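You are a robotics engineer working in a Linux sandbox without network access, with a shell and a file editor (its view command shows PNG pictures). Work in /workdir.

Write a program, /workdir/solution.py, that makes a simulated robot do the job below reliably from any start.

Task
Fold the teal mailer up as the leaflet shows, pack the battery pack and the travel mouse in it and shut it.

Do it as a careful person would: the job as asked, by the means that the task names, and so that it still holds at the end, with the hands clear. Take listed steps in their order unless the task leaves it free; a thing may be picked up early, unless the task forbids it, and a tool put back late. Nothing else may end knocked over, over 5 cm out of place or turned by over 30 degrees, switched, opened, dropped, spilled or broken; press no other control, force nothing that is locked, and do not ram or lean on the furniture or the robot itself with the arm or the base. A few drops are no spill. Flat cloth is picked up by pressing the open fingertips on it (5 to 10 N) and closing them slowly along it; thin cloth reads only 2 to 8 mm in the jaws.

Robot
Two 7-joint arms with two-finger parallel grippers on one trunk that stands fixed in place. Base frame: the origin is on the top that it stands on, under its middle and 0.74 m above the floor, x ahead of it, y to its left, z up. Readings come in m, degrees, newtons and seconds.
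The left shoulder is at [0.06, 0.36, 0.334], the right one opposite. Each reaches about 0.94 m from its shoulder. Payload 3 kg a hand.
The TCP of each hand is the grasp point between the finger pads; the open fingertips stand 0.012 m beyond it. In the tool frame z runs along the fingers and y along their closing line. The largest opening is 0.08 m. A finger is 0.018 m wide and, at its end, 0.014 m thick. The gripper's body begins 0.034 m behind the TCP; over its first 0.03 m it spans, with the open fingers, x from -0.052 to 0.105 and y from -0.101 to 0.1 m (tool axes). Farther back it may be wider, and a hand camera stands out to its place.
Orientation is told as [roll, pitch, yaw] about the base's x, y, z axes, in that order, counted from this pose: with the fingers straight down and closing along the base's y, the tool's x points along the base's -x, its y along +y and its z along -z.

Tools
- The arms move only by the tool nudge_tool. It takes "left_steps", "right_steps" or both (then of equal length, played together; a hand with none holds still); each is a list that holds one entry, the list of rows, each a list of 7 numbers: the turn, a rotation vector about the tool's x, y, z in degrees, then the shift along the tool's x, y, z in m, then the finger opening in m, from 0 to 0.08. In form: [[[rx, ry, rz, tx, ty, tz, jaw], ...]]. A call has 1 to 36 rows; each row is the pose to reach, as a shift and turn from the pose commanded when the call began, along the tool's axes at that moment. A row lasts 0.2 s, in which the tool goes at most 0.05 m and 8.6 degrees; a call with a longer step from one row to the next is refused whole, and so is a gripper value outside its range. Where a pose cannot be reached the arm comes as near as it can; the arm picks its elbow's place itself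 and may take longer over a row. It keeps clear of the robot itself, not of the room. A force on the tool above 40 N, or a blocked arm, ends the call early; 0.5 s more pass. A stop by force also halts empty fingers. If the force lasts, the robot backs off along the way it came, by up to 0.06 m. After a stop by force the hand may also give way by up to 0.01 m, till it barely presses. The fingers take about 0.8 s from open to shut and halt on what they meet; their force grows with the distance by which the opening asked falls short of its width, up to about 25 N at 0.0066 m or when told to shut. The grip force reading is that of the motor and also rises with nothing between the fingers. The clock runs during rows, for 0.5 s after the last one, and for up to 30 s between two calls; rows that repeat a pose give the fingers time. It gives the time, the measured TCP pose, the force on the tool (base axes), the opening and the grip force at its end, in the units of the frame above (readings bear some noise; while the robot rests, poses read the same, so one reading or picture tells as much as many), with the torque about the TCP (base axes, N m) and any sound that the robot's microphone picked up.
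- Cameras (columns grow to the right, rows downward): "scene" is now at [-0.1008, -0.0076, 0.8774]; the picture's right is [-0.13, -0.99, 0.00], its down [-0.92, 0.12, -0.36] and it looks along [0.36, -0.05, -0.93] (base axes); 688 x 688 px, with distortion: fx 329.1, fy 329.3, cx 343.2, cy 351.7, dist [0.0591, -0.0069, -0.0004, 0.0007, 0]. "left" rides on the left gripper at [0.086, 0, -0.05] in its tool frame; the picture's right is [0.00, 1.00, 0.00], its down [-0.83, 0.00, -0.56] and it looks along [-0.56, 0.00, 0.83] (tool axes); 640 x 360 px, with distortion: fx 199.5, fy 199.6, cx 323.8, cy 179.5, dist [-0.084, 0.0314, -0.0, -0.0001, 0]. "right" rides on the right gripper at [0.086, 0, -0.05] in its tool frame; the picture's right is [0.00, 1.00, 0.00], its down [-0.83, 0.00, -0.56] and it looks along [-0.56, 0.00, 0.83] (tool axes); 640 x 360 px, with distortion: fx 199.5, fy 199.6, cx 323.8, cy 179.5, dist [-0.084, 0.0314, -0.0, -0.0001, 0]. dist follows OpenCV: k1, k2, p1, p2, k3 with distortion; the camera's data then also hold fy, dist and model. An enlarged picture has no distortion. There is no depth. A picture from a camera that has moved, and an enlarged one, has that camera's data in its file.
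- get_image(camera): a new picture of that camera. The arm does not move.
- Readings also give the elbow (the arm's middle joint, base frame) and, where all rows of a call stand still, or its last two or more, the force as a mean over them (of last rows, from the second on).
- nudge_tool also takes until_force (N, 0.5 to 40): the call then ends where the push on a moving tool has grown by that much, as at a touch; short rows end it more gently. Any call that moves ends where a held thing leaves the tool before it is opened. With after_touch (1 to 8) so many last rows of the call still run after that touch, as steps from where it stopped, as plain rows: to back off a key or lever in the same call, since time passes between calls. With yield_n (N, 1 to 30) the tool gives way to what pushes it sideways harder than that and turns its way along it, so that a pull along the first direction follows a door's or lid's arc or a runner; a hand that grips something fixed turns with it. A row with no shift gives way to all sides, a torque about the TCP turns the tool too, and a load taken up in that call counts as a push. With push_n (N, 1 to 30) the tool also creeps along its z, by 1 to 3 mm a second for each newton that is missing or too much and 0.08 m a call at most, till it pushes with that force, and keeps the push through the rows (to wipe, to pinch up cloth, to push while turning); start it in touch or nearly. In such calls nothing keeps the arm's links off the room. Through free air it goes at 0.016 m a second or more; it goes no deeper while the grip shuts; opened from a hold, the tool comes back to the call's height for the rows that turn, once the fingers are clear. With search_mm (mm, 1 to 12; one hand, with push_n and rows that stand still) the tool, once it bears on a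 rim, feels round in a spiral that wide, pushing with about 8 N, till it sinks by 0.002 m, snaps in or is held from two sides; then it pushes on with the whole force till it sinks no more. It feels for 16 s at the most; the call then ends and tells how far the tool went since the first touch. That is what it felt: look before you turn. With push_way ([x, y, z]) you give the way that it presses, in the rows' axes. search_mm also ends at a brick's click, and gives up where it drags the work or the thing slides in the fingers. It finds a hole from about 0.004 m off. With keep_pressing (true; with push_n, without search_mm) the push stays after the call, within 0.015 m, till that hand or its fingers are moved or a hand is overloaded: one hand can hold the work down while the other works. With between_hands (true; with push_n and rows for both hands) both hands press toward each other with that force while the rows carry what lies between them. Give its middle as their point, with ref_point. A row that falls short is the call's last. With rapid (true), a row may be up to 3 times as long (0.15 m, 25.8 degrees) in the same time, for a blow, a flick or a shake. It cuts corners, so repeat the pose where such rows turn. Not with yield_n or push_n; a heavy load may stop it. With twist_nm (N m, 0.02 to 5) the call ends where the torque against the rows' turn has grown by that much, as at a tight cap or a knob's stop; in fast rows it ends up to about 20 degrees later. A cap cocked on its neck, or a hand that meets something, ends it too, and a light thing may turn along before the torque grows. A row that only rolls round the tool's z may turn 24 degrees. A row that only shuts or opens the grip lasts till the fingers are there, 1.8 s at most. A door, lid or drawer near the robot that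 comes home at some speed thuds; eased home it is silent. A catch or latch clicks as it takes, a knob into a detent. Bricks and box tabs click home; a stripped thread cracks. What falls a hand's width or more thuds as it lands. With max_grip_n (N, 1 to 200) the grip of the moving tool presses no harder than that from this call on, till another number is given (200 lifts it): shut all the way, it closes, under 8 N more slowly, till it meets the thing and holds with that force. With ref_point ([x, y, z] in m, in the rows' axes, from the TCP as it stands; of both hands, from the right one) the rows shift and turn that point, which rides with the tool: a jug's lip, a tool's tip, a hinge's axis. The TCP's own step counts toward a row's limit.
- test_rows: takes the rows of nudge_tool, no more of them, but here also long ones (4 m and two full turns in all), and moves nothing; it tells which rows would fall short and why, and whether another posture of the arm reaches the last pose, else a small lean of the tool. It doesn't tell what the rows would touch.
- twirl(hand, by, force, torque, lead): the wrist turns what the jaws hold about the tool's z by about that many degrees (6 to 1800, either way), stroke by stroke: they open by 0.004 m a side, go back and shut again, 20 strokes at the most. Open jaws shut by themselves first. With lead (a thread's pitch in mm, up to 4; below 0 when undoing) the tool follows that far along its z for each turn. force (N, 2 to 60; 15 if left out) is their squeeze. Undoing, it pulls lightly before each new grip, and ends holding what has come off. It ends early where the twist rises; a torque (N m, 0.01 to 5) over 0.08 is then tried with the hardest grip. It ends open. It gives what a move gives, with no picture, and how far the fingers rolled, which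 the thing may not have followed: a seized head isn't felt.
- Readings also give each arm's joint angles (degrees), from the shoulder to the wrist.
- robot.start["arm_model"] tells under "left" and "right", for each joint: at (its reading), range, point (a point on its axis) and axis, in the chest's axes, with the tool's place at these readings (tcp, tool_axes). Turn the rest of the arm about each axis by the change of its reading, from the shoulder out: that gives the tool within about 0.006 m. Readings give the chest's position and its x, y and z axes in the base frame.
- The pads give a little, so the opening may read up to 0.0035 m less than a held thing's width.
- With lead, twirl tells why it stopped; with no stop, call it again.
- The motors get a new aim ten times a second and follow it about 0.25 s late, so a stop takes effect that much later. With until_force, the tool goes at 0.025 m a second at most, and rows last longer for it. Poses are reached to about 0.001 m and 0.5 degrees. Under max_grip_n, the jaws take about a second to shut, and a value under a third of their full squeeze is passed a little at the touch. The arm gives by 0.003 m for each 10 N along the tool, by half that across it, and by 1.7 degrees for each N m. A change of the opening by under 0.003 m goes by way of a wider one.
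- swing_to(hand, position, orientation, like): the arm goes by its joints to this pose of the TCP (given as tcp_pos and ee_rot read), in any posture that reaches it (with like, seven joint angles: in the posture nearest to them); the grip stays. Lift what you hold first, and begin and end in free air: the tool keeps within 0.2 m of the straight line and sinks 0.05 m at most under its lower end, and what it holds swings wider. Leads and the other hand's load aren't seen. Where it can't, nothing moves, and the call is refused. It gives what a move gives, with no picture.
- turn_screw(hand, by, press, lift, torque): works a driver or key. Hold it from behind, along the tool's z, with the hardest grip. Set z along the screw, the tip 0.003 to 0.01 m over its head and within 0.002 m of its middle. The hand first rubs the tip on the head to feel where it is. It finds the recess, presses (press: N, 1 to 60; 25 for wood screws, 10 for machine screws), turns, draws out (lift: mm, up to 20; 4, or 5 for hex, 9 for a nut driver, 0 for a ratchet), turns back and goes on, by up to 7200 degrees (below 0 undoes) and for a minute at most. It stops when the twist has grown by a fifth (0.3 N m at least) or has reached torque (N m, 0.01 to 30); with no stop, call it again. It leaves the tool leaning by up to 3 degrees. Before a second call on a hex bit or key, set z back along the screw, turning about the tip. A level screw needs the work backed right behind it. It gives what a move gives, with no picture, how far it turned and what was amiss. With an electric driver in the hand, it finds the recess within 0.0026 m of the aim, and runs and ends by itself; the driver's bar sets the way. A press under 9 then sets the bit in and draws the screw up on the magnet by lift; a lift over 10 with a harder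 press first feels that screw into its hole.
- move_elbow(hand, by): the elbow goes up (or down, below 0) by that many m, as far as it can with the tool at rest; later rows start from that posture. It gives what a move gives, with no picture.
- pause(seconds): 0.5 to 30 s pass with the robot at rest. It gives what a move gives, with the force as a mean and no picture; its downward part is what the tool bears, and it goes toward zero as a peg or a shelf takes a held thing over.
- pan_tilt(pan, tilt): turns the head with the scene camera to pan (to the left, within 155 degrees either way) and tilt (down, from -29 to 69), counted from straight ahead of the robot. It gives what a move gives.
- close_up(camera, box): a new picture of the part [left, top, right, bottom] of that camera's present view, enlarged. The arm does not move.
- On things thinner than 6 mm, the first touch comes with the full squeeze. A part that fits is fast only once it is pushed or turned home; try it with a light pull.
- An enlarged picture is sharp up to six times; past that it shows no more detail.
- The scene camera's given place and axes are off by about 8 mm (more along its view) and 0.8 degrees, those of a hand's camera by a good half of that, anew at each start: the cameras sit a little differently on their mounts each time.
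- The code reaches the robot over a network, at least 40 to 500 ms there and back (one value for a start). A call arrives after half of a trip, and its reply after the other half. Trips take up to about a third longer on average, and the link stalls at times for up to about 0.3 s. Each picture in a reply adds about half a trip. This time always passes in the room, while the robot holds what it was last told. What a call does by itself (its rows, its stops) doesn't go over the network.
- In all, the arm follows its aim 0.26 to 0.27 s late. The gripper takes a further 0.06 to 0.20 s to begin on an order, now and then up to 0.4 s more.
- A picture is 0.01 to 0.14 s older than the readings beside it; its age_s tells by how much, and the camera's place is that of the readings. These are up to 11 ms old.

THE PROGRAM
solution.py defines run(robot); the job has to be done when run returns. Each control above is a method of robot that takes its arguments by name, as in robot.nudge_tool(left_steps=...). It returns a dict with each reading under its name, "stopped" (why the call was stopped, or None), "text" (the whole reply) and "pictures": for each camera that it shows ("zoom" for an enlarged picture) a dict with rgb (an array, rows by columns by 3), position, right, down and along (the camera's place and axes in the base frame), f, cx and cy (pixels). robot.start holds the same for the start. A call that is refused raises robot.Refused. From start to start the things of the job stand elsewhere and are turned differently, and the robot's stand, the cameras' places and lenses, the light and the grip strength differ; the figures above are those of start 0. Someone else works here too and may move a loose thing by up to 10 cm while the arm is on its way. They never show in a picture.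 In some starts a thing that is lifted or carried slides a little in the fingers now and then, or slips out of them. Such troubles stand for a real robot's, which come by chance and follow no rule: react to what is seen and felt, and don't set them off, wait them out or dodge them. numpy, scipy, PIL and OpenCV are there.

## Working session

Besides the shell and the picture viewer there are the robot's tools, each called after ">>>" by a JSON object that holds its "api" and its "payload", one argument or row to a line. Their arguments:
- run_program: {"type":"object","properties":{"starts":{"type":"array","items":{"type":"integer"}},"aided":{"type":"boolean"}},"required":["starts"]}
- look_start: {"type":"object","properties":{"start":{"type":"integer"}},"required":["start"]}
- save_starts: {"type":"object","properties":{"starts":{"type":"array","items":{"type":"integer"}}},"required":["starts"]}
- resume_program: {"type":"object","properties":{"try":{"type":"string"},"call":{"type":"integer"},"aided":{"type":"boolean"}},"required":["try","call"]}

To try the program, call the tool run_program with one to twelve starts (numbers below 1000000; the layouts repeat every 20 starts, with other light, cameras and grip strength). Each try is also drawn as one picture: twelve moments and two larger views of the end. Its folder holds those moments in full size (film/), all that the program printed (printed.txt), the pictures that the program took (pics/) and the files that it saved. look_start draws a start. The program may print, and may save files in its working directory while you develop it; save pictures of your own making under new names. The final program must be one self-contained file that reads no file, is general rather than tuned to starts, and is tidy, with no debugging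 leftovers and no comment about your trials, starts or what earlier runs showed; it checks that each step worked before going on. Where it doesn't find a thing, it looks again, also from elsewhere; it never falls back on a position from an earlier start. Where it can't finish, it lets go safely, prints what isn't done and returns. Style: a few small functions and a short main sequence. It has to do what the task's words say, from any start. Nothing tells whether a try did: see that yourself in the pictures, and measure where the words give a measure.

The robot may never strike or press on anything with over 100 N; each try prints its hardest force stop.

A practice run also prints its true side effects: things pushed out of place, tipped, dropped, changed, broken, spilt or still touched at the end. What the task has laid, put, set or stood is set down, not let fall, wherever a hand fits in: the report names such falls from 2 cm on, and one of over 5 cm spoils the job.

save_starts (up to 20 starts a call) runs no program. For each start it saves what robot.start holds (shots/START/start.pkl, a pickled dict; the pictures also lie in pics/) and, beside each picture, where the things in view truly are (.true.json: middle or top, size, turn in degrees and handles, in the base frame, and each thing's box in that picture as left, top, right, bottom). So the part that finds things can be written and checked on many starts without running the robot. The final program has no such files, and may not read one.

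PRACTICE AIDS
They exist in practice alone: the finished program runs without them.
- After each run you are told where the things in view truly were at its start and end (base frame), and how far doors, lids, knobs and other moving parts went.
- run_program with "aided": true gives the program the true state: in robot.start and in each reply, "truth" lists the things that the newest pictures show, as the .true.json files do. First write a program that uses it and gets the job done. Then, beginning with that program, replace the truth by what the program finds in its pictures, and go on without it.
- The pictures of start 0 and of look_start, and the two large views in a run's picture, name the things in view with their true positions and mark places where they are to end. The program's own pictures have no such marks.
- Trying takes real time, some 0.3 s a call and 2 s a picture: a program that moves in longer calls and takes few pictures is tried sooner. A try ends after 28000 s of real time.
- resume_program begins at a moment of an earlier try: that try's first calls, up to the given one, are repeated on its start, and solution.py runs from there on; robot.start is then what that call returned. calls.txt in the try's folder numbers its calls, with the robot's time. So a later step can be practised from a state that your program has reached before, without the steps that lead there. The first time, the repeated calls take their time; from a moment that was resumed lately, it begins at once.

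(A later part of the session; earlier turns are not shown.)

```bash
cd /workdir; cat dev/steps.py
```

```text
# The mailer's measures in mm: x along its length, y towards the lid, from the middle of its floor.
CARD = 3.0
HALF_DEEP = 54.0         # front and back wall creases
WALL = 58.3              # height of the front wall
EAR_CREASE, EAR = 87.5, 50.3
SIDE_CREASE, OUTER, WALL_TOP, INNER, TAB = 90.7, 59.3, 6.5, 57.8, 3.0
LID_END = 217.0          # from the back wall's crease to the end of the tuck
TOE = (-HALF_WIDE, 0, TIP)   # the edge of the shut fingertips that faces away from the camera
HOVER = 0.10
PIVOT = (0.37, 0.0)
WORK = {"left": Frame((0.37, 0.07), -125), "right": Frame((0.37, -0.07), -55), "middle": Frame((0.37, 0.0), -90)}
BACK, LID, TUCK = 59.0, 105.0, 53.0
WING_CREASE = 80.0
RIM = OUTER + CARD       # height of the finished side walls
# What is to be packed: its size, how high over the table it is gripped, and its place along the mailer.
Kind = namedtuple("Kind", "name length width height low place")
BATTERY, MOUSE = Kind("battery pack", 54, 32, 16, 6.5, 33), Kind("travel mouse", 87, 52, 26, 9, -22)


def landing(pose):
    """The way straight down to just above a pose, slowing as it gets near."""
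    return [shifted(pose, Z * height * MM) for height in (70, 48, 33, 23, 16, 11, 7, 4)]


def bring(rig, poses):
    """Take hands from wherever they are to just above their poses."""
    for hand, pose in poses.items():
        rig.swing(hand, shifted(pose, Z * HOVER + Y * np.sign(SHOULDER[hand][1]) * 0.04 * (len(poses) - 1)))
    rig.move({hand: [shifted(pose, Z * HOVER), *landing(pose)] for hand, pose in poses.items()})


def withdraw(rig, *hands, height=0.16):
    rig.move({h: [shifted(rig.pose(h), Z * 0.02), shifted(rig.pose(h), Z * max(0.02, height - rig.pose(h)[0][2]))]
              for h in hands})


def stand_by(rig, *hands):
    for hand in hands:
        side = np.sign(SHOULDER[hand][1])
        rig.swing(hand, (np.array([0.42, 0.36 * side, 0.24]), axes(Z, turn(Z, 45 * side) @ X)))


def hold_down(rig, hand, newtons=25, draw=np.zeros(3)):
    """Bear down on what is just below, draw it aside if asked, and stay pressing."""
    rig.push(hand, -Z, 8, 1.2)
    rig.go(hand, *[shifted(rig.aim(hand), draw * min(1, row / 4)) for row in range(7)],
           push_way=-Z, push_n=newtons, keep_pressing=True)


def on_flap(crease, out, angle, reach):
    """The point of a flap's outer face that far from its crease, with the flap raised by that angle."""
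    along, outward = out * cos(angle) + Z * sin(angle), out * sin(angle) - Z * cos(angle)
    return crease + (Z * CARD / 2 + along * reach + outward * CARD / 2) * MM


class Flap:
    """A short flap that lies flat, and where the shut fingertips go, by its angle, to fold it."""

    def __init__(self, crease, out, length, aside):
        self.crease, self.out, self.length, self.aside = crease, out, length, aside

    def at_edge(self, at, gap=0.0):
        R = leaning(axes(Z, self.out), (self.aside, np.interp(at, [4, 9], [0, 16])),
                    (self.out, np.interp(at, [8, 20], [0, 12])))
        return (*placed(on_flap(self.crease, self.out, at, self.length + gap), R, TOE), 0.0)

    def under(self, at, lowest=4.6, aside=8, lean=12):
        back = np.interp(at, [90, 140], [12, lean])
        R = leaning(axes(Z, self.out), (self.aside, np.interp(at, [20, 50], [0, aside])), (self.out, back))
        edge = on_flap(self.crease, self.out, at, self.length)
        overlap = min(np.interp(at, [25, 50], [7, 11]), edge[2] / MM - lowest) * MM
        toe = edge - (Z * cos(back) + self.out * sin(back)) * overlap
        if at >= 90 - back:
            toe = on_flap(self.crease, self.out, at, self.length - 11)
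        return (*placed(toe, R, TOE), 0.0)


def lift_from_table(rig, hand, flap, push):
    """Raise a flap's edge by friction till its crease takes a set, then get the fingertips under it."""
    rig.go(hand, shifted(flap.at_edge(0, 6), Z * 0.8 * MM), shifted(flap.at_edge(0, 2), Z * 0.2 * MM), step=0.0012)
    rig.push(hand, -flap.out, push)
    trace('push', rig, hand)
    slip = (rig.aim(hand)[0] - flap.at_edge(0)[0]) * (1, 1, 0)
    angles = (0, 0, 1, 2, 3, *np.arange(4, 9.5, 0.5), 10.5, 12, 14, 16, 18, *range(20, 45, 3))
    rig.go(hand, *[shifted(flap.at_edge(at, -min(at / 15, 0.6)), slip) for at in angles], push_way=-flap.out, push_n=push)
    trace('lifted', rig, hand)
    before = shifted(flap.under(10), flap.out * 0.008)
    rig.go(hand, shifted(rig.pose(hand), flap.out * 0.022), shifted(before, Z * 0.008), shifted(before, Z * 0.003), before, step=0.008)
    return rig.go(hand, *[flap.under(at) for at in (10, 15, 20, 25, 30)], until_force=14)


def lift_overhang(rig, hand, flap):
    """Raise a flap whose edge sticks out beyond the table."""
    start = flap.under(0, -7)
    rig.go(hand, shifted(start, flap.out * 0.008), shifted(start, flap.out * 0.003), step=0.003)
    rig.push(hand, -flap.out, 5, 1.6)
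    trace('push', rig, hand)
    slip = rig.aim(hand)[0] - start[0]
    rig.go(hand, *[shifted(flap.under(at, -7), slip) for at in range(2, 22, 2)], push_way=-flap.out, push_n=5)
    trace('lifted', rig, hand)


def fold_front_wall(rig, box):
    worker, holder = "left", "right"
    s = box.side(worker)
    flap = Flap(box.at(28 * s, -HALF_DEEP), -box.y, WALL, -s * box.x)
    way = [shifted(flap.under(at, aside=-8, lean=25), s * box.x * np.interp(at, [70, 125], [0, 32]) * MM)
           for at in np.linspace(36, 151, 19)]
    rest = standing(box.at(36 * s, 28, CARD), leaning(axes(Z, box.y), (-s * box.x, 8), (box.y, 12)))
    bring(rig, {holder: (*rest, 0.0), worker: flap.at_edge(0, 6)})
    hold_down(rig, holder)
    if lift_from_table(rig, worker, flap, 12):
        rig.go(worker, *way)
        trace('folded', rig, worker); peek(rig, worker)
        rig.wait(25)
        rig.go(worker, *way[-3:2:-2])
    withdraw(rig, worker, holder)


def take(rig, hand, pose):
    """Grip a wall from above."""
    rig.swing(hand, shifted(pose, Z * HOVER))
    rig.go(hand, (*shifted(pose, Z * 0.05), 0.04), pose, step=0.016)
    rig.grip(hand, 0.0)
    trace('grip', rig, hand)


def carry(rig, hand, grasp, box, stops):
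    """Grip the mailer by a wall and take it through a list of places."""
    take(rig, hand, grasp(box))
    rig.go(hand, *[shifted(grasp(place), Z * 0.012) for place in [box, *stops]], step=0.015)
    rig.go(hand, grasp(stops[-1]), step=0.004)
    trace('down', rig, hand)


def by_front_wall(camera):
    return lambda box: (box.at(25 * camera, -HALF_DEEP - 2, 42), axes(Z, camera * box.x))


def round_to(box, goal, way):
    """Places that turn the mailer that way round, clear of the robot's mast."""
    spin = (way * (goal.yaw - box.yaw)) % 360
    return [Frame(PIVOT, box.yaw + way * a) for a in np.linspace(0, spin, 30)] + [goal]


def let_go(rig, hand, jaw=0.03):
    rig.grip(hand, jaw)
    withdraw(rig, hand)


def fold_front_ear(rig, box, hand):
    """Sweep the standing ear round with the fingertips low down, so that the wall doesn't tip."""
    s = box.side(hand)

    def toe(at, z=16):
        along, outward = s * box.x * cos(at) + box.y * sin(at), s * box.x * sin(at) - box.y * cos(at)
        R = leaning(axes(Z, outward), (outward, np.interp(at, [20, 100], [-3, 12])))
        point = box.at(s * EAR_CREASE, -HALF_DEEP - 1.5, z + 2) + (along * 34 + outward * CARD / 2) * MM
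        return (*placed(point, R, TOE), 0.0)

    before = -box.y * 0.028
    rig.swing(hand, shifted(toe(0, 120), before))
    rig.go(hand, shifted(toe(0, 40), before), step=0.016)
    rig.go(hand, shifted(toe(0), before), *[toe(at) for at in np.linspace(0, 165, 29)], step=0.008)
    trace('peg', rig, hand)
    peek(rig, hand)
    rig.go(hand, *[toe(at) for at in np.linspace(155, 75, 11)], toe(75, 90))


def fold_ears(rig, box, hand):
    holder, s = other(hand), box.side(hand)
    press_floor(rig, box, holder, 142, 26, WIDE_OPEN)
    trace('hold', rig, holder)
    fold_front_ear(rig, box, hand)
    flap = Flap(box.at(EAR_CREASE * s, 76), s * box.x, EAR, box.y)
    beside = shifted(flap.under(0), flap.out * 0.008)
    rig.go(hand, shifted(beside, Z * 0.09), *landing(beside))
    lift_overhang(rig, hand, flap)
    way = [flap.under(at) for at in np.linspace(32, 162, 20)]
    rig.go(hand, *way)
    peek(rig, hand)
    rig.go(hand, *way[-3:6:-2])
    withdraw(rig, hand)


def scoop_path(crease, out, length, camera, free):
    """Where the open hand goes, by the angle of a long flap whose edge lies on its farther pad."""
    upright = axes(Z, camera)
    far = np.sign(upright[:, 1] @ out)

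    def pose(at, jaw=0.07, aside=0.0):
        risen = length * np.radians(at)
        back = np.interp(risen, [0, 8, 28, length * 0.9, length * 1.57], [20 if free else 3, 24 if free else 8, 30, 30, 0])
        depth = np.interp(at, [7.5, 10, 20, 60, 90], [7 * free, 3 + 5 * free, 9, 12, 24])
        R = leaning(upright, (camera, aside), (out, back))
        point = on_flap(crease, out, at, length) + Z * 1.2 * MM
        return (*placed(point, R, (0, far * jaw / 2, TIP - depth * MM)), jaw)
    return pose


def scoop_edge(rig, hand, path, out, length, free):
    """Lower the pad beside the flap's edge, press it on and raise the edge by friction."""
    if free:
        rig.go(hand, shifted(path(0), out * 0.008), step=0.003)
    elif not rig.go(hand, shifted(path(0), out * 0.008 - Z * 0.002), step=0.0015, until_force=3):
        rig.go(hand, shifted(rig.aim(hand), Z * 0.6 * MM))
    rig.push(hand, -out, 5, 2.4)
    trace('push', rig, hand)
    slip = rig.aim(hand)[0] - path(0)[0]
    angles = np.degrees(np.linspace(2, 28, 12) / length)
    rig.go(hand, *[shifted(path(at), slip) for at in angles], push_way=-out, push_n=5)
    trace('lifted', rig, hand); peek(rig, hand)
    return angles[-1]


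def crease_side_flap(rig, box, hand):
    """While the other hand holds the mailer by a wall, get under the long side flap and bend it up once."""
    holder, s = other(hand), box.side(hand)
    out, length = s * box.x, OUTER + WALL_TOP + INNER

    def toe(at):
        R = leaning(axes(Z, -out), (out, np.interp(at, [50, 95], [45, 35])))
        return (*placed(on_flap(box.at(s * SIDE_CREASE, -6), out, at, length - 12), R, (HALF_WIDE, 0, TIP)), 0.0)

    held, before = rig.aim(holder), shifted(toe(8), out * 0.035)
    rig.swing(hand, shifted(before, Z * HOVER))
    rig.go(hand, *landing(before)[:5], before)
    rig.go(holder, shifted(held, Z * 0.04), step=0.012)
    rig.go(hand, toe(8), step=0.01)
    peek(rig, hand)
    rig.go(holder, shifted(held, Z * 0.004), held, step=0.006)
    rig.push(holder, -Z, 10, keep_pressing=True)
    peek(rig, hand)
    rig.go(hand, *[toe(at) for at in np.linspace(10, 91, 21)])
    trace('up', rig, hand); peek(rig, hand)
    rig.go(hand, *[toe(at) for at in np.linspace(85, 35, 7)], shifted(toe(35), out * 0.03), shifted(toe(35), out * 0.03 + Z * 0.09))
    peek(rig, hand)


def press_floor(rig, box, hand, x, y, jaw):
    """Hold the blank down with open fingers."""
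    bring(rig, {hand: (*placed(box.at(x * box.side(hand), y, CARD), axes(Z, box.y)), jaw)})
    hold_down(rig, hand)


def on_top(box, hand, x, y, z, camera, forward, outward):
    """The pose that stands one finger on an upright edge, the rest of the hand well out of the way."""
    s = box.side(hand)
    R = leaning(axes(Z, camera * box.y), (-box.y, forward), (s * box.x, outward))
    inner = -np.sign(R[:, 1] @ box.x * s)
    return (*placed(box.at(s * x, y, z), R, (-camera * HALF_WIDE, inner * (WIDE_OPEN + FINGER) / 2, TIP)), WIDE_OPEN)


def raise_back_wall(rig, box, hand, free):
    """Scoop the lid up by its far edge, and hand the back wall over to the other hand, which pins its ear."""
    holder, s = other(hand), box.side(hand)
    path = scoop_path(box.at(-15 * s, HALF_DEEP), box.y, LID_END, s * box.x, free)
    press_floor(rig, box, holder, 187, -8, 0.036)
    bring(rig, {hand: shifted(path(0), box.y * 0.008)})
    begun = scoop_edge(rig, hand, path, box.y, LID_END, free)
    rig.go(hand, *[path(at) for at in np.linspace(begun + 3, 95, 28)])
    trace('raised', rig, hand)
    rig.go(hand, *[path(95, 0.07 - 0.062 * part, 35 * part) for part in np.linspace(0.1, 1, 10)])
    rig.grip(hand, 0.0)
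    rig.push(hand, -Z, 7, keep_pressing=True)
    trace('pressed', rig, hand); peek(rig, holder)
    rest = on_top(box, holder, EAR_CREASE, 33, 58, 1, 15, 12)
    rig.go(holder, shifted(rig.pose(holder), Z * 0.01), shifted(rig.pose(holder), Z * 0.07), step=0.016)
    rig.go(holder, shifted(rest, Z * 0.016 - box.y * 0.015), shifted(rest, Z * 0.008), shifted(rest, Z * 0.004), step=0.012)
    hold_down(rig, holder, 14, s * box.x * 0.005)
    trace('ear2', rig, holder); peek(rig, holder)
    rig.grip(hand, 0.07)
    rig.push(holder, -Z, 20, 1.0, keep_pressing=True)
    trace('ear3', rig, holder); peek(rig, holder)
    held = rig.aim(hand)
    rig.go(hand, shifted(held, box.y * 0.035), shifted(held, box.y * 0.11 - Z * 0.012), shifted(held, box.y * 0.05), step=0.012)
    withdraw(rig, hand, height=0.27)


def roll_side_wall(rig, box, hand):
    s = box.side(hand)
    out, y, R = s * box.x, -10, axes(Z, -box.y)
    length = OUTER + WALL_TOP + INNER
    inward = -np.sign(R[:, 1] @ out)

    def inner_finger(point, jaw, across, lean=0.0):
        return (*placed(point, leaning(R, (out, lean)), (0, inward * (jaw / 2 + across), TIP)), jaw)

    def rising(at):
        return inner_finger(on_flap(box.at(s * SIDE_CREASE, y), out, at, length - 14), 0.0, FINGER, np.interp(at, [40, 75], [20, 0]))

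    def rolling(at):
        top = box.at(s * np.interp(at, [0, 90], [SIDE_CREASE, SIDE_CREASE - WALL_TOP]), y, OUTER)
        point = on_flap(top, out, 90 + at, np.interp(at, [0, 90, 130], [51, 50, 42]))
        if at <= 90:
            return inner_finger(point, np.interp(at, [40, 90], [0, 0.06]), np.interp(at, [70, 90], [FINGER, 5 * MM]))
        outer_pad = np.interp(at, [90, 105, 120, 135], [104, 98, 94, 92])
        return inner_finger(point, (outer_pad - s * box.local(point)[0]) * MM, 0)

    start = shifted(rising(22), out * 0.03)
    rig.swing(hand, shifted(start, Z * HOVER))
    rig.go(hand, shifted(start, Z * 0.06), start, step=0.016)
    rig.go(hand, *[rising(at) for at in np.linspace(22, 90, 18)], step=0.01)
    trace('90', rig, hand); peek(rig, hand)
    rig.go(hand, *[rolling(at) for at in np.linspace(5, 90, 18)])
    trace('over', rig, hand); peek(rig, hand)
    if not rig.go(hand, *[rolling(at) for at in np.linspace(95, 145, 11)]):
        rig.go(hand, rolling(145))
    trace('145', rig, hand); peek(rig, hand)


def by_side_wall(hand, y=-10, z=42):
    return lambda box: (box.at(box.side(hand) * EAR_CREASE, y, z), axes(Z, -box.y))


def pinch_side_wall(rig, box, hand):
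    """Pinch the double wall together; leaning the hand outward lifts the tabs over the floor."""
    out = box.side(hand) * box.x
    middle, upright = by_side_wall(hand, z=41)(box)

    def pinch(jaw, lean):
        R = leaning(upright, (out, lean))
        return (*placed(middle + out * 0.005, R, (0, np.sign(R[:, 1] @ out) * max(jaw, 0.011) / 2, 0)), jaw)

    for lean in (10, 13, 15, 15, 15, 15, 15):
        for way in ([pinch(0.024, 0)] * 4, [pinch(0.018, lean / 2), pinch(0.012, lean), *[pinch(0.0, lean)] * 5]):
            if not rig.go(hand, *way, step=0.003, spin=2.5):
                rig.go(hand, *way[-2:])
            trace('jaw', rig, hand); peek(rig, hand)
        rig.go(hand, *[pinch(0.0, 0)] * 3, spin=3)
        trace('sq', rig, hand); peek(rig, hand)
        if rig.gap(hand) < 0.0115:
            return
    raise Trouble("an inner wall did not come down against its outer wall")


def ease_back_wall(rig, box, holder, by):
    """Let the back wall out a little, so that the side wall's top passes inside it."""
    rig.go(holder, *[shifted(rig.aim(holder), box.y * by * MM * min(1, row / 4)) for row in range(8)],
           push_way=-Z, push_n=11, keep_pressing=True)
    trace('eased', rig, holder); peek(rig, holder)


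def seat_tabs(rig, box, hand, holder=None):
    """Press on the double wall's top with the palm and slacken the pinch, till the tabs click home."""
    p, R = rig.aim(hand)
    rig.go(hand, (p, R, 0.013), (p, R), (p - Z * 0.004, R), step=0.002)
    for slack in (0.0075, 0.0085, 0.0075, 0.009):
        rig.push(hand, -Z, 3, 2.4)
        rig.grip(hand, 0.0)
        trace('palm', rig, hand); peek(rig, hand)
        for jaw in (slack, 0.0125):
            rig.go(hand, *[(*rig.aim(hand), jaw)] * 12, push_way=-Z, push_n=25)
            trace('seat', rig, hand); peek(rig, hand)
        if rig.pose(hand)[0][2] < 0.0287:
            return
        if holder:
            rig.push(hand, -Z, 2, 1.0)
            ease_back_wall(rig, box, holder, 2)
    raise Trouble("the tabs of an inner wall did not go into their slots")


def hold_wall_top(rig, box, hand):
    """Go from gripping the finished wall to bearing down on it with one finger."""
    rest = on_top(box, hand, EAR_CREASE, -15, OUTER + CARD, -1, 3, 6)
    rig.go(hand, (*rig.pose(hand), 0.03), (*shifted(rig.pose(hand), Z * 0.055), 0.05), step=0.012)
    rig.go(hand, shifted(rest, Z * 0.02), shifted(rest, Z * 0.01), shifted(rest, Z * 0.005), step=0.012)
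    hold_down(rig, hand, 22)
    trace('top', rig, hand); peek(rig, hand)


def leave_sideways(rig, box, hand):
    """Take a hand off the end of the mailer without hooking the lid's wing."""
    here, out = shifted(rig.pose(hand), Z * 0.018), box.side(hand) * box.x
    rig.go(hand, shifted(here, out * 0.004), shifted(here, out * 0.06), shifted(here, Z * 0.10 + out * 0.09), step=0.016)


def by_far_wall(hand):
    """A grip on a finished side wall that leaves room for the lid and its wings."""
    return lambda box: (box.at(box.side(hand) * EAR_CREASE, -31, 45), leaning(axes(Z, -box.y), (-box.y, 15)))


def nearer_hand(point):
    return "left" if point[1] > 0 else "right"


def item_grasp(item, hand, kind):
    """The grasp on an item and its width; close to its own base an arm has to lean the hand outward."""
    away = (item.origin - SHOULDER[hand]) * (1, 1, 0)
    lean = np.interp(np.linalg.norm(away), [0.18, 0.32, 0.325], [36, 18, 0])
    crosswise = lean > 0 and kind.length < 70 and abs(item.y @ away) > abs(item.x @ away)
    along, width = (item.y, kind.length) if crosswise else (item.x, kind.width)
    along = along * np.sign(along @ away)
    return placed(item.at(0, 0, kind.low + 3 * sin(lean)), leaning(axes(Z, -along), (along, lean))), width, lean


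def pick(rig, hand, grasp):
    back = -grasp[1][:, 2]
    rig.swing(hand, shifted(grasp, back * HOVER))
    rig.go(hand, (*shifted(grasp, back * 0.05), WIDE_OPEN), *[shifted(grasp, back * h * MM) for h in (30, 16, 7, 0)])
    rig.grip(hand, 0.0)
    trace('item', rig, hand)


def shift_item(rig, hand, item, kind, goal):
    """Move an item low over the table to a handier place."""
    grasp, _, _ = item_grasp(item, hand, kind)
    pick(rig, hand, grasp)
    down = (goal + Z * (grasp[0][2] + 0.5 * MM) + (grasp[0] - item.origin) * (1, 1, 0), grasp[1])
    rig.go(hand, shifted(grasp, Z * 0.012), shifted(down, Z * 0.012), step=0.016)
    rig.go(hand, down, step=0.004)
    rig.grip(hand, WIDE_OPEN)
    withdraw(rig, hand)


def pack(rig, box, hand, item, kind):
    """Take an item by its long sides and set it down in the mailer."""
    grasp, _, _ = item_grasp(item, hand, kind)
    pick(rig, hand, grasp)
    inside = placed(box.at(kind.place, 2, CARD + 9 + kind.low), axes(Z, -box.y))
    beside = placed(box.at(box.side(hand) * 215, -20, 34 + kind.low), inside[1])
    over = shifted(inside, Z * 0.06)
    rig.go(hand, shifted(grasp, Z * 0.034), beside, shifted(beside, Z * 0.038), shifted(over, -box.y * 0.02), over, step=0.02)
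    rig.go(hand, shifted(inside, Z * 0.01), inside, step=0.008)
    trace('in', rig, hand); peek(rig, hand)
    rig.grip(hand, kind.width * MM + 0.005)
    rig.go(hand, shifted(inside, Z * 0.07), shifted(inside, Z * 0.08 - box.y * 0.03),
           shifted(inside, Z * 0.08 + box.side(hand) * box.x * 0.2 - box.y * 0.03), step=0.016)


def crease_tuck(rig, box, hand):
    """Grip the tuck's corner from the side and twist it forward about its crease."""
    s = box.side(hand)
    hinge = box.at(48 * s, HALF_DEEP, CARD / 2 + BACK)

    def holding(lid, tuck, jaw=0.0, away=0.0):
        up = turn(box.x, lid + tuck) @ Z
        wrist = s * box.x * sin(50) + up * cos(50)
        point = hinge + (turn(box.x, lid) @ Z * LID + up * 24 + wrist * away) * MM
        return (*placed(point, axes(wrist, up)), jaw)

    rig.swing(hand, holding(0, 0, away=110))
    rig.go(hand, holding(0, 0, WIDE_OPEN, 100), holding(0, 0, WIDE_OPEN, 50), holding(0, 0, WIDE_OPEN), step=0.014)
    rig.grip(hand, 0.0)
    trace('tuck', rig, hand); peek(rig, hand)
    rig.go(hand, *[holding(-at / 10, at) for at in np.linspace(4, 92, 20)])
    trace('twisted', rig, hand); peek(rig, hand)
    rig.go(hand, *[holding(-at / 15, at) for at in np.linspace(85, 48, 7)])
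    rig.grip(hand, 0.03)
    rig.go(hand, holding(-3, 48, 0.03, 100), step=0.016)
    peek(rig, hand)


def fold_wing(rig, box, hand):
    """Push the wing round with one finger, then pinch it against the lid with the other behind."""
    s = box.side(hand)
    out = s * box.x
    R = axes(out * sin(62) + Z * cos(62), Z)
    front = -np.sign(R[:, 1] @ box.y)

    def pushing(at):
        reach, flex = np.interp(at, [0, 70, 100, 170], [34, 42, 34, 27]), np.interp(at, [0, 30, 60, 100], [0, 7, 7, 0])
        x = WING_CREASE + reach * cos(at) + CARD / 2 * sin(at)
        y = HALF_DEEP - reach * sin(at) + CARD / 2 * cos(at) - flex
        pad = y + np.interp(at, [80, 100], [FINGER / MM, 0])
        jaw = max(0.0, np.interp(at, [100, 135], [62, HALF_DEEP + CARD / 2]) - pad) * MM
        return (*placed(box.at(s * x, pad, 128), R, (HALF_WIDE, front * jaw / 2, TIP)), jaw)

    start = shifted(pushing(0), box.y * 0.022)
    rig.swing(hand, shifted(start, out * 0.09 + Z * 0.03))
    rig.go(hand, (*shifted(start, out * 0.07 + Z * 0.02), 0.0), start, step=0.016)
    rig.go(hand, *[pushing(at) for at in np.linspace(0, 90, 16)], step=0.01)
    trace('wing90', rig, hand); peek(rig, hand)
    if not rig.go(hand, *[pushing(at) for at in np.linspace(94, 170, 20)], *[pushing(170)] * 3):
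        rig.go(hand, *[pushing(170)] * 4)
    trace('wing170', rig, hand); peek(rig, hand)
    rig.go(hand, *[pushing(at) for at in np.linspace(160, 100, 7)], shifted(pushing(100), out * 0.1), step=0.016)
    peek(rig, hand)


def shut_lid(rig, box, hand):
    """Straddle the tuck's crease: one fingertip folds the tuck, the other brings the lid down."""
    holder = other(hand)
    s = box.side(holder)
    hinge = box.at(15 * s, HALF_DEEP, CARD / 2 + BACK)

    def on_card(start, angle, reach):
        return start + turn(box.x, angle) @ (Z * reach + box.y * CARD / 2) * MM

    def straddle(lid, tuck, reach=35):
        on_tuck = on_card(hinge + turn(box.x, lid) @ Z * LID * MM, lid + tuck, reach)
        span = on_card(hinge, lid, 57) - on_tuck
        lean = max(np.degrees(np.arctan2(span[2], span @ box.y)), -18)
        jaw = min(np.linalg.norm(span), WIDE_OPEN)
        R = leaning(axes(Z, -s * box.x), (-box.y, lean))
        across = jaw / 2 + np.interp(lid + tuck - lean, [80, 100], [FINGER, 0])
        return (*placed(on_tuck, R, (0, -np.sign(R[:, 1] @ box.y) * across, TIP)), jaw)

    def pressing(lid):
        R = leaning(axes(Z, -s * box.x), (-box.y, np.interp(lid, [66, 90], [14, -6])))
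        return (*placed(on_card(hinge, lid, 57), R, (0, np.sign(R[:, 1] @ box.y) * 0.036, TIP)), 0.072)

    rest = (*placed(box.at(s * 88.5, -12, RIM), axes(s * box.x * sin(75) + Z * cos(75), Z), TOE), 0.0)
    rig.swing(holder, shifted(rest, s * box.x * 0.08 + Z * 0.04))
    rig.go(holder, shifted(rest, s * box.x * 0.04 + Z * 0.015), shifted(rest, Z * 0.01), shifted(rest, Z * 0.004), step=0.01)
    hold_down(rig, holder, 20)
    trace('hold', rig, holder)
    start = shifted(straddle(-8, 44), Z * 0.012)
    rig.swing(hand, shifted(start, Z * 0.07))
    rig.go(hand, shifted(start, Z * 0.06), start, step=0.012)
    peek(rig, holder)
    rig.go(hand, *[straddle(lid, 50 + lid / 6) for lid in np.linspace(0, 48, 17)], step=0.01)
    trace('48', rig, hand); peek(rig, holder)
    rig.go(hand, *[straddle(48 + (tuck - 58) / 18, tuck) for tuck in np.linspace(61, 113, 20)])
    trace('113', rig, hand); peek(rig, holder)
    rig.go(hand, *[straddle(lid, 112, 32) for lid in np.linspace(52, 67, 10)])
    trace('67', rig, hand); peek(rig, holder)
    rig.go(hand, *[pressing(67)] * 3, *[pressing(lid) for lid in np.linspace(68, 78, 6)], step=0.004)
    trace('78', rig, hand); peek(rig, holder)
    rig.go(holder, shifted(rig.pose(holder), Z * 0.006), shifted(rig.pose(holder), Z * 0.02 + s * box.x * 0.07), step=0.01)
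    rig.go(hand, *[pressing(lid) for lid in np.linspace(80, 88, 5)])
    rig.push(hand, -Z, 18, 2.0, keep_pressing=True)
    trace('90', rig, hand); peek(rig, holder)
    rig.wait(25)
    rig.go(hand, shifted(rig.pose(hand), Z * 0.03), step=0.004)
    peek(rig, holder)
    withdraw(rig, hand)
```

```bash
cd /workdir; cat dev/aid.py dev/parts.py dev/r.py dev/r_full.py; cat dev/mk.sh dev/show.sh dev/calls.sh dev/dry.py dev/d1.py
```

```text
# ---------------------------------------------------------------- dev overlay
import pickle
from PIL import Image
np.set_printoptions(precision=4,suppress=True,linewidth=200)
def trace(tag,rig,h):
    l=rig.now; d=(np.array(l[h+'_tcp_pos'])-rig.aim(h)[0])*1000
    print(f"{tag} t={l['time_s']:.0f} {h[0]} p{l[h+'_tcp_pos']} d{d.round(1)} F{l[h+'_contact_force']} g{l[h+'_finger_gap']} q{np.round(l[h+'_joint angles']).astype(int)}")
_mv=Rig.move
def _move(self,ways,*a,**k):
    ok=_mv(self,ways,*a,**k)
    if self.now['stopped'] and 'as much as was asked' not in self.now['stopped']: print('STOP',self.now['time_s'],self.now['stopped'][:150])
    extra=[s for s in self.now['text'].split('\n') if s and not s.startswith(('left_','right_','time_s','chest','head pan','left joints','right joints','stopped','stops so far'))]
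    if extra: print('TXT',self.now['time_s'],self.now.get('heard'),' | '.join(extra)[:200])
    return ok
Rig.move=_move
_sw=Rig.swing
def _swing(self,hand,*a,**k):
    _sw(self,hand,*a,**k)
    if self.now['stopped']: print('SWINGSTOP',self.now['time_s'],hand,self.now['stopped'][:120])
Rig.swing=_swing
def angles(r):
    return {t['name'][12:]:t['now'] for t in r.get('truth',[]) if 'now' in t and 'mailer' in t['name']}
def short(k): return ''.join(w[0] for w in k.split()).upper() if ' ' in k else k
def ang(r):
    m=[t for t in r.get('truth',[]) if t['name']=='teal mailer']
    return ' '.join(f"{short(k)}={v:.0f}" for k,v in sorted(angles(r).items()) if abs(v)>1.5)+(f"  @{m[0]['centre']} {m[0]['yaw']} tilt{m[0]['tilt']}" if m else '')
NP=[0]
def peek(rig,cam='scene',box=None,name=None):
    r=rig.robot.close_up(camera=cam,box=box) if box else rig.robot.get_image(camera=cam)
    p=list(r['pictures'].values())[0]; NP[0]+=1; name=name or 'p%02d'%NP[0]
    Image.fromarray(p['rgb']).save(name+'.png'); pickle.dump(dict(p,truth=r.get('truth'),reply={k:v for k,v in rig.now.items() if k not in('pictures','truth','text')}),open(name+'.pkl','wb'))
    print(' ',name,cam[0],ang(r)); return r
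PARTS={'left inner wall':(-.1854,0),'right inner wall':(.1854,0),'left outer wall':(-.1203,0),'right outer wall':(.1203,0),'back wall':(0,.0835)}
def true_box(r):
    T={t['name'][12:]:t for t in r['truth'] if 'teal mailer' in t['name']}; m=T['']; A=[(0,0)];B=[m['centre'][:2]]
    for k,v in PARTS.items():
        if k in T and abs(T[k]['now'])<2 and T[k]['centre'][2]<.004: A.append(v);B.append(T[k]['centre'][:2])
    A=np.array(A)@[1,1j];B=np.array(B)@[1,1j]
    if len(A)<3: return Frame(m['centre'],m['yaw'])
    w=np.sum((B-B.mean())*np.conj(A-A.mean()));w/=abs(w);c=B.mean()-w*A.mean()
    return Frame([c.real,c.imag],np.degrees(np.angle(w)))
def aside(rig):
    for h,s in(('left',1),('right',-1)): rig.swing(h,(np.array([.42,.33*s,.2]),FINGERS_DOWN))
def look(rig): return true_box(peek(rig))
def true_item(r,name):
    t=[t for t in r['truth'] if t['name']==name][0]; print(t); return Frame(t['centre'],t['yaw'])
def first(rig):
    stand_by(rig,*HANDS); box=look(rig)
    fold_front_wall(rig,box); stand_by(rig,'left'); r=peek(rig); box=true_box(r)
    if angles(r).get('front wall',0)<80: raise Trouble('fw')
    carry(rig,'right',by_front_wall(-1),box,round_to(box,WORK['right'],-1)); let_go(rig,'right'); stand_by(rig,'right'); box=look(rig)
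    fold_ears(rig,box,'right'); withdraw(rig,'left'); stand_by(rig,*HANDS); box=look(rig)
    carry(rig,'right',by_front_wall(1),box,[WORK['left']]); let_go(rig,'right'); box=look(rig)
    fold_ears(rig,box,'left')
    withdraw(rig,'right'); stand_by(rig,'left'); box=look(rig)
    take(rig,'right',by_front_wall(1)(box))
    crease_side_flap(rig,box,'left'); let_go(rig,'right')
def second(rig):
    box=look(rig)
    raise_back_wall(rig,box,'left',True); ease_back_wall(rig,box,'right',3); box=look(rig)
    roll_side_wall(rig,box,'left'); box=look(rig)
    pinch_side_wall(rig,box,'left')
def second_b(rig):
    box=look(rig); seat_tabs(rig,box,'left','right'); leave_sideways(rig,box,'right')
    stand_by(rig,'right'); box=look(rig)
    rig.go('left',(*shifted(rig.pose('left'),Z*.008),.03)); rig.go('left',by_side_wall('left')(box),step=.012); rig.grip('left',0.0); trace('grip',rig,'left')
    rig.go('left',*[shifted(by_side_wall('left')(p),Z*.012) for p in (box,WORK['middle'])],step=.015)
    rig.go('left',by_side_wall('left')(WORK['middle']),step=.004); box=look(rig)
    crease_side_flap(rig,box,'right'); box=look(rig)
    hold_wall_top(rig,box,'left'); box=look(rig)
    roll_side_wall(rig,box,'right'); box=look(rig); pinch_side_wall(rig,box,'right'); seat_tabs(rig,box,'right')
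    rig.go('right',(*shifted(rig.pose('right'),Z*.008),.03),shifted(rig.pose('right'),Z*.055),step=.012)
    leave_sideways(rig,box,'left'); leave_sideways(rig,box,'right'); stand_by(rig,*HANDS)
def find(rig,kind):
    item=true_item(dict(truth=peek(rig)['truth']+SEEN),kind.name); return Frame(item.origin,item.yaw+90*(kind.width>40))
def third(rig):
    for kind in (BATTERY,MOUSE):
        item=find(rig,kind); hand=nearer_hand(item.origin)
        if item_grasp(item,hand,kind)[2]:
            goal=np.array([.38,.24*np.sign(item.origin[1]),0]); shift_item(rig,hand,item,kind,goal); item=Frame(goal,item.yaw)
        pack(rig,look(rig),hand,item,kind); stand_by(rig,hand)
def fourth(rig):
    box=look(rig); take(rig,'left',by_far_wall('left')(box))
    crease_tuck(rig,box,'right'); fold_wing(rig,box,'right')
    rig.grip('left',.03); rig.go('left',shifted(rig.pose('left'),Z*.04-box.y*.012),step=.012); leave_sideways(rig,box,'left'); box=look(rig)
    take(rig,'right',by_far_wall('right')(box)); fold_wing(rig,box,'left')
    rig.grip('right',.03); rig.go('right',shifted(rig.pose('right'),Z*.04-box.y*.012),step=.012); leave_sideways(rig,box,'right')
def fifth(rig):
    box=look(rig); shut_lid(rig,box,'right'); stand_by(rig,*HANDS); peek(rig)
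SEEN=[]
def run(robot):
    rig=Rig(robot); SEEN.extend(robot.start.get('truth',[])); rig.jaw['left']=0.0
    SEEN.extend([dict(name='battery pack',centre=[.272,.32,0],yaw=-108),dict(name='travel mouse',centre=[.305,-.38,0],yaw=96)])
    try:
        for f in (second_b,third,fourth,fifth): print('==',f.__name__,rig.now['time_s']); f(rig)
    except (Trouble,robot.Refused) as e: print('ERR',repr(e)); peek(rig)
def run(robot):
    rig=Rig(robot); SEEN.extend(robot.start['truth'])
    try:
        for f in (first,second,third,fourth,fifth): print('==',f.__name__,rig.now['time_s']); f(rig)
    except (Trouble,robot.Refused) as e: print('ERR',repr(e)); peek(rig)
cd /workdir; cat dev/base.py dev/steps.py dev/aid.py dev/parts.py dev/r.py > solution.py; python -c "import ast;ast.parse(open('solution.py').read())"
sed 's/ q\[/ q[/; s/ 0\.002\] / /; s/  */ /g; s/, /,/g; s/tilt0//; s/the commanded pose is now.*//' runs/$1/printed.txt | grep -v "^{" | cut -c1-${2:-150}
d=$(ls -d /workdir/runs/* | sort -V | tail -1); [ -n "$2" ] && d=/workdir/runs/$2; tail -n ${1:-30} $d/calls.txt | sed 's/nudge_tool/n/g; s/get_image/I/g; s/swing_to/S/g; s/ s / /g; s/\.[0-9] / /' | awk '{printf "%s:%s%s ", $1,$2,$3}'; echo
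import sys; sys.path.insert(0,'/workdir/dev')
from mock import Mock
src=open('/workdir/dev/base.py').read()+open('/workdir/dev/steps.py').read()
exec(src)
def trace(*a,**k): pass
def peek(*a,**k): return {}
m=Mock(); rig=Rig(m)
exec(open(sys.argv[1]).read())
box=WORK['middle']; stand_by(rig,*HANDS)
for kind,item in ((BATTERY,Frame((.272,.32),-108)),(BATTERY,Frame((.238,.323),-106)),(MOUSE,Frame((.305,-.38),6)),(MOUSE,Frame((.249,-.382),6)),(MOUSE,Frame((.255,-.48),6))):
    hand=nearer_hand(item.origin); goal=np.array([.38,.24*np.sign(item.origin[1]),0])
    shift_item(rig,hand,item,kind,goal); m.report('shift')
    pack(rig,box,hand,Frame(goal,item.yaw),kind); stand_by(rig,hand); m.report('pack')
```

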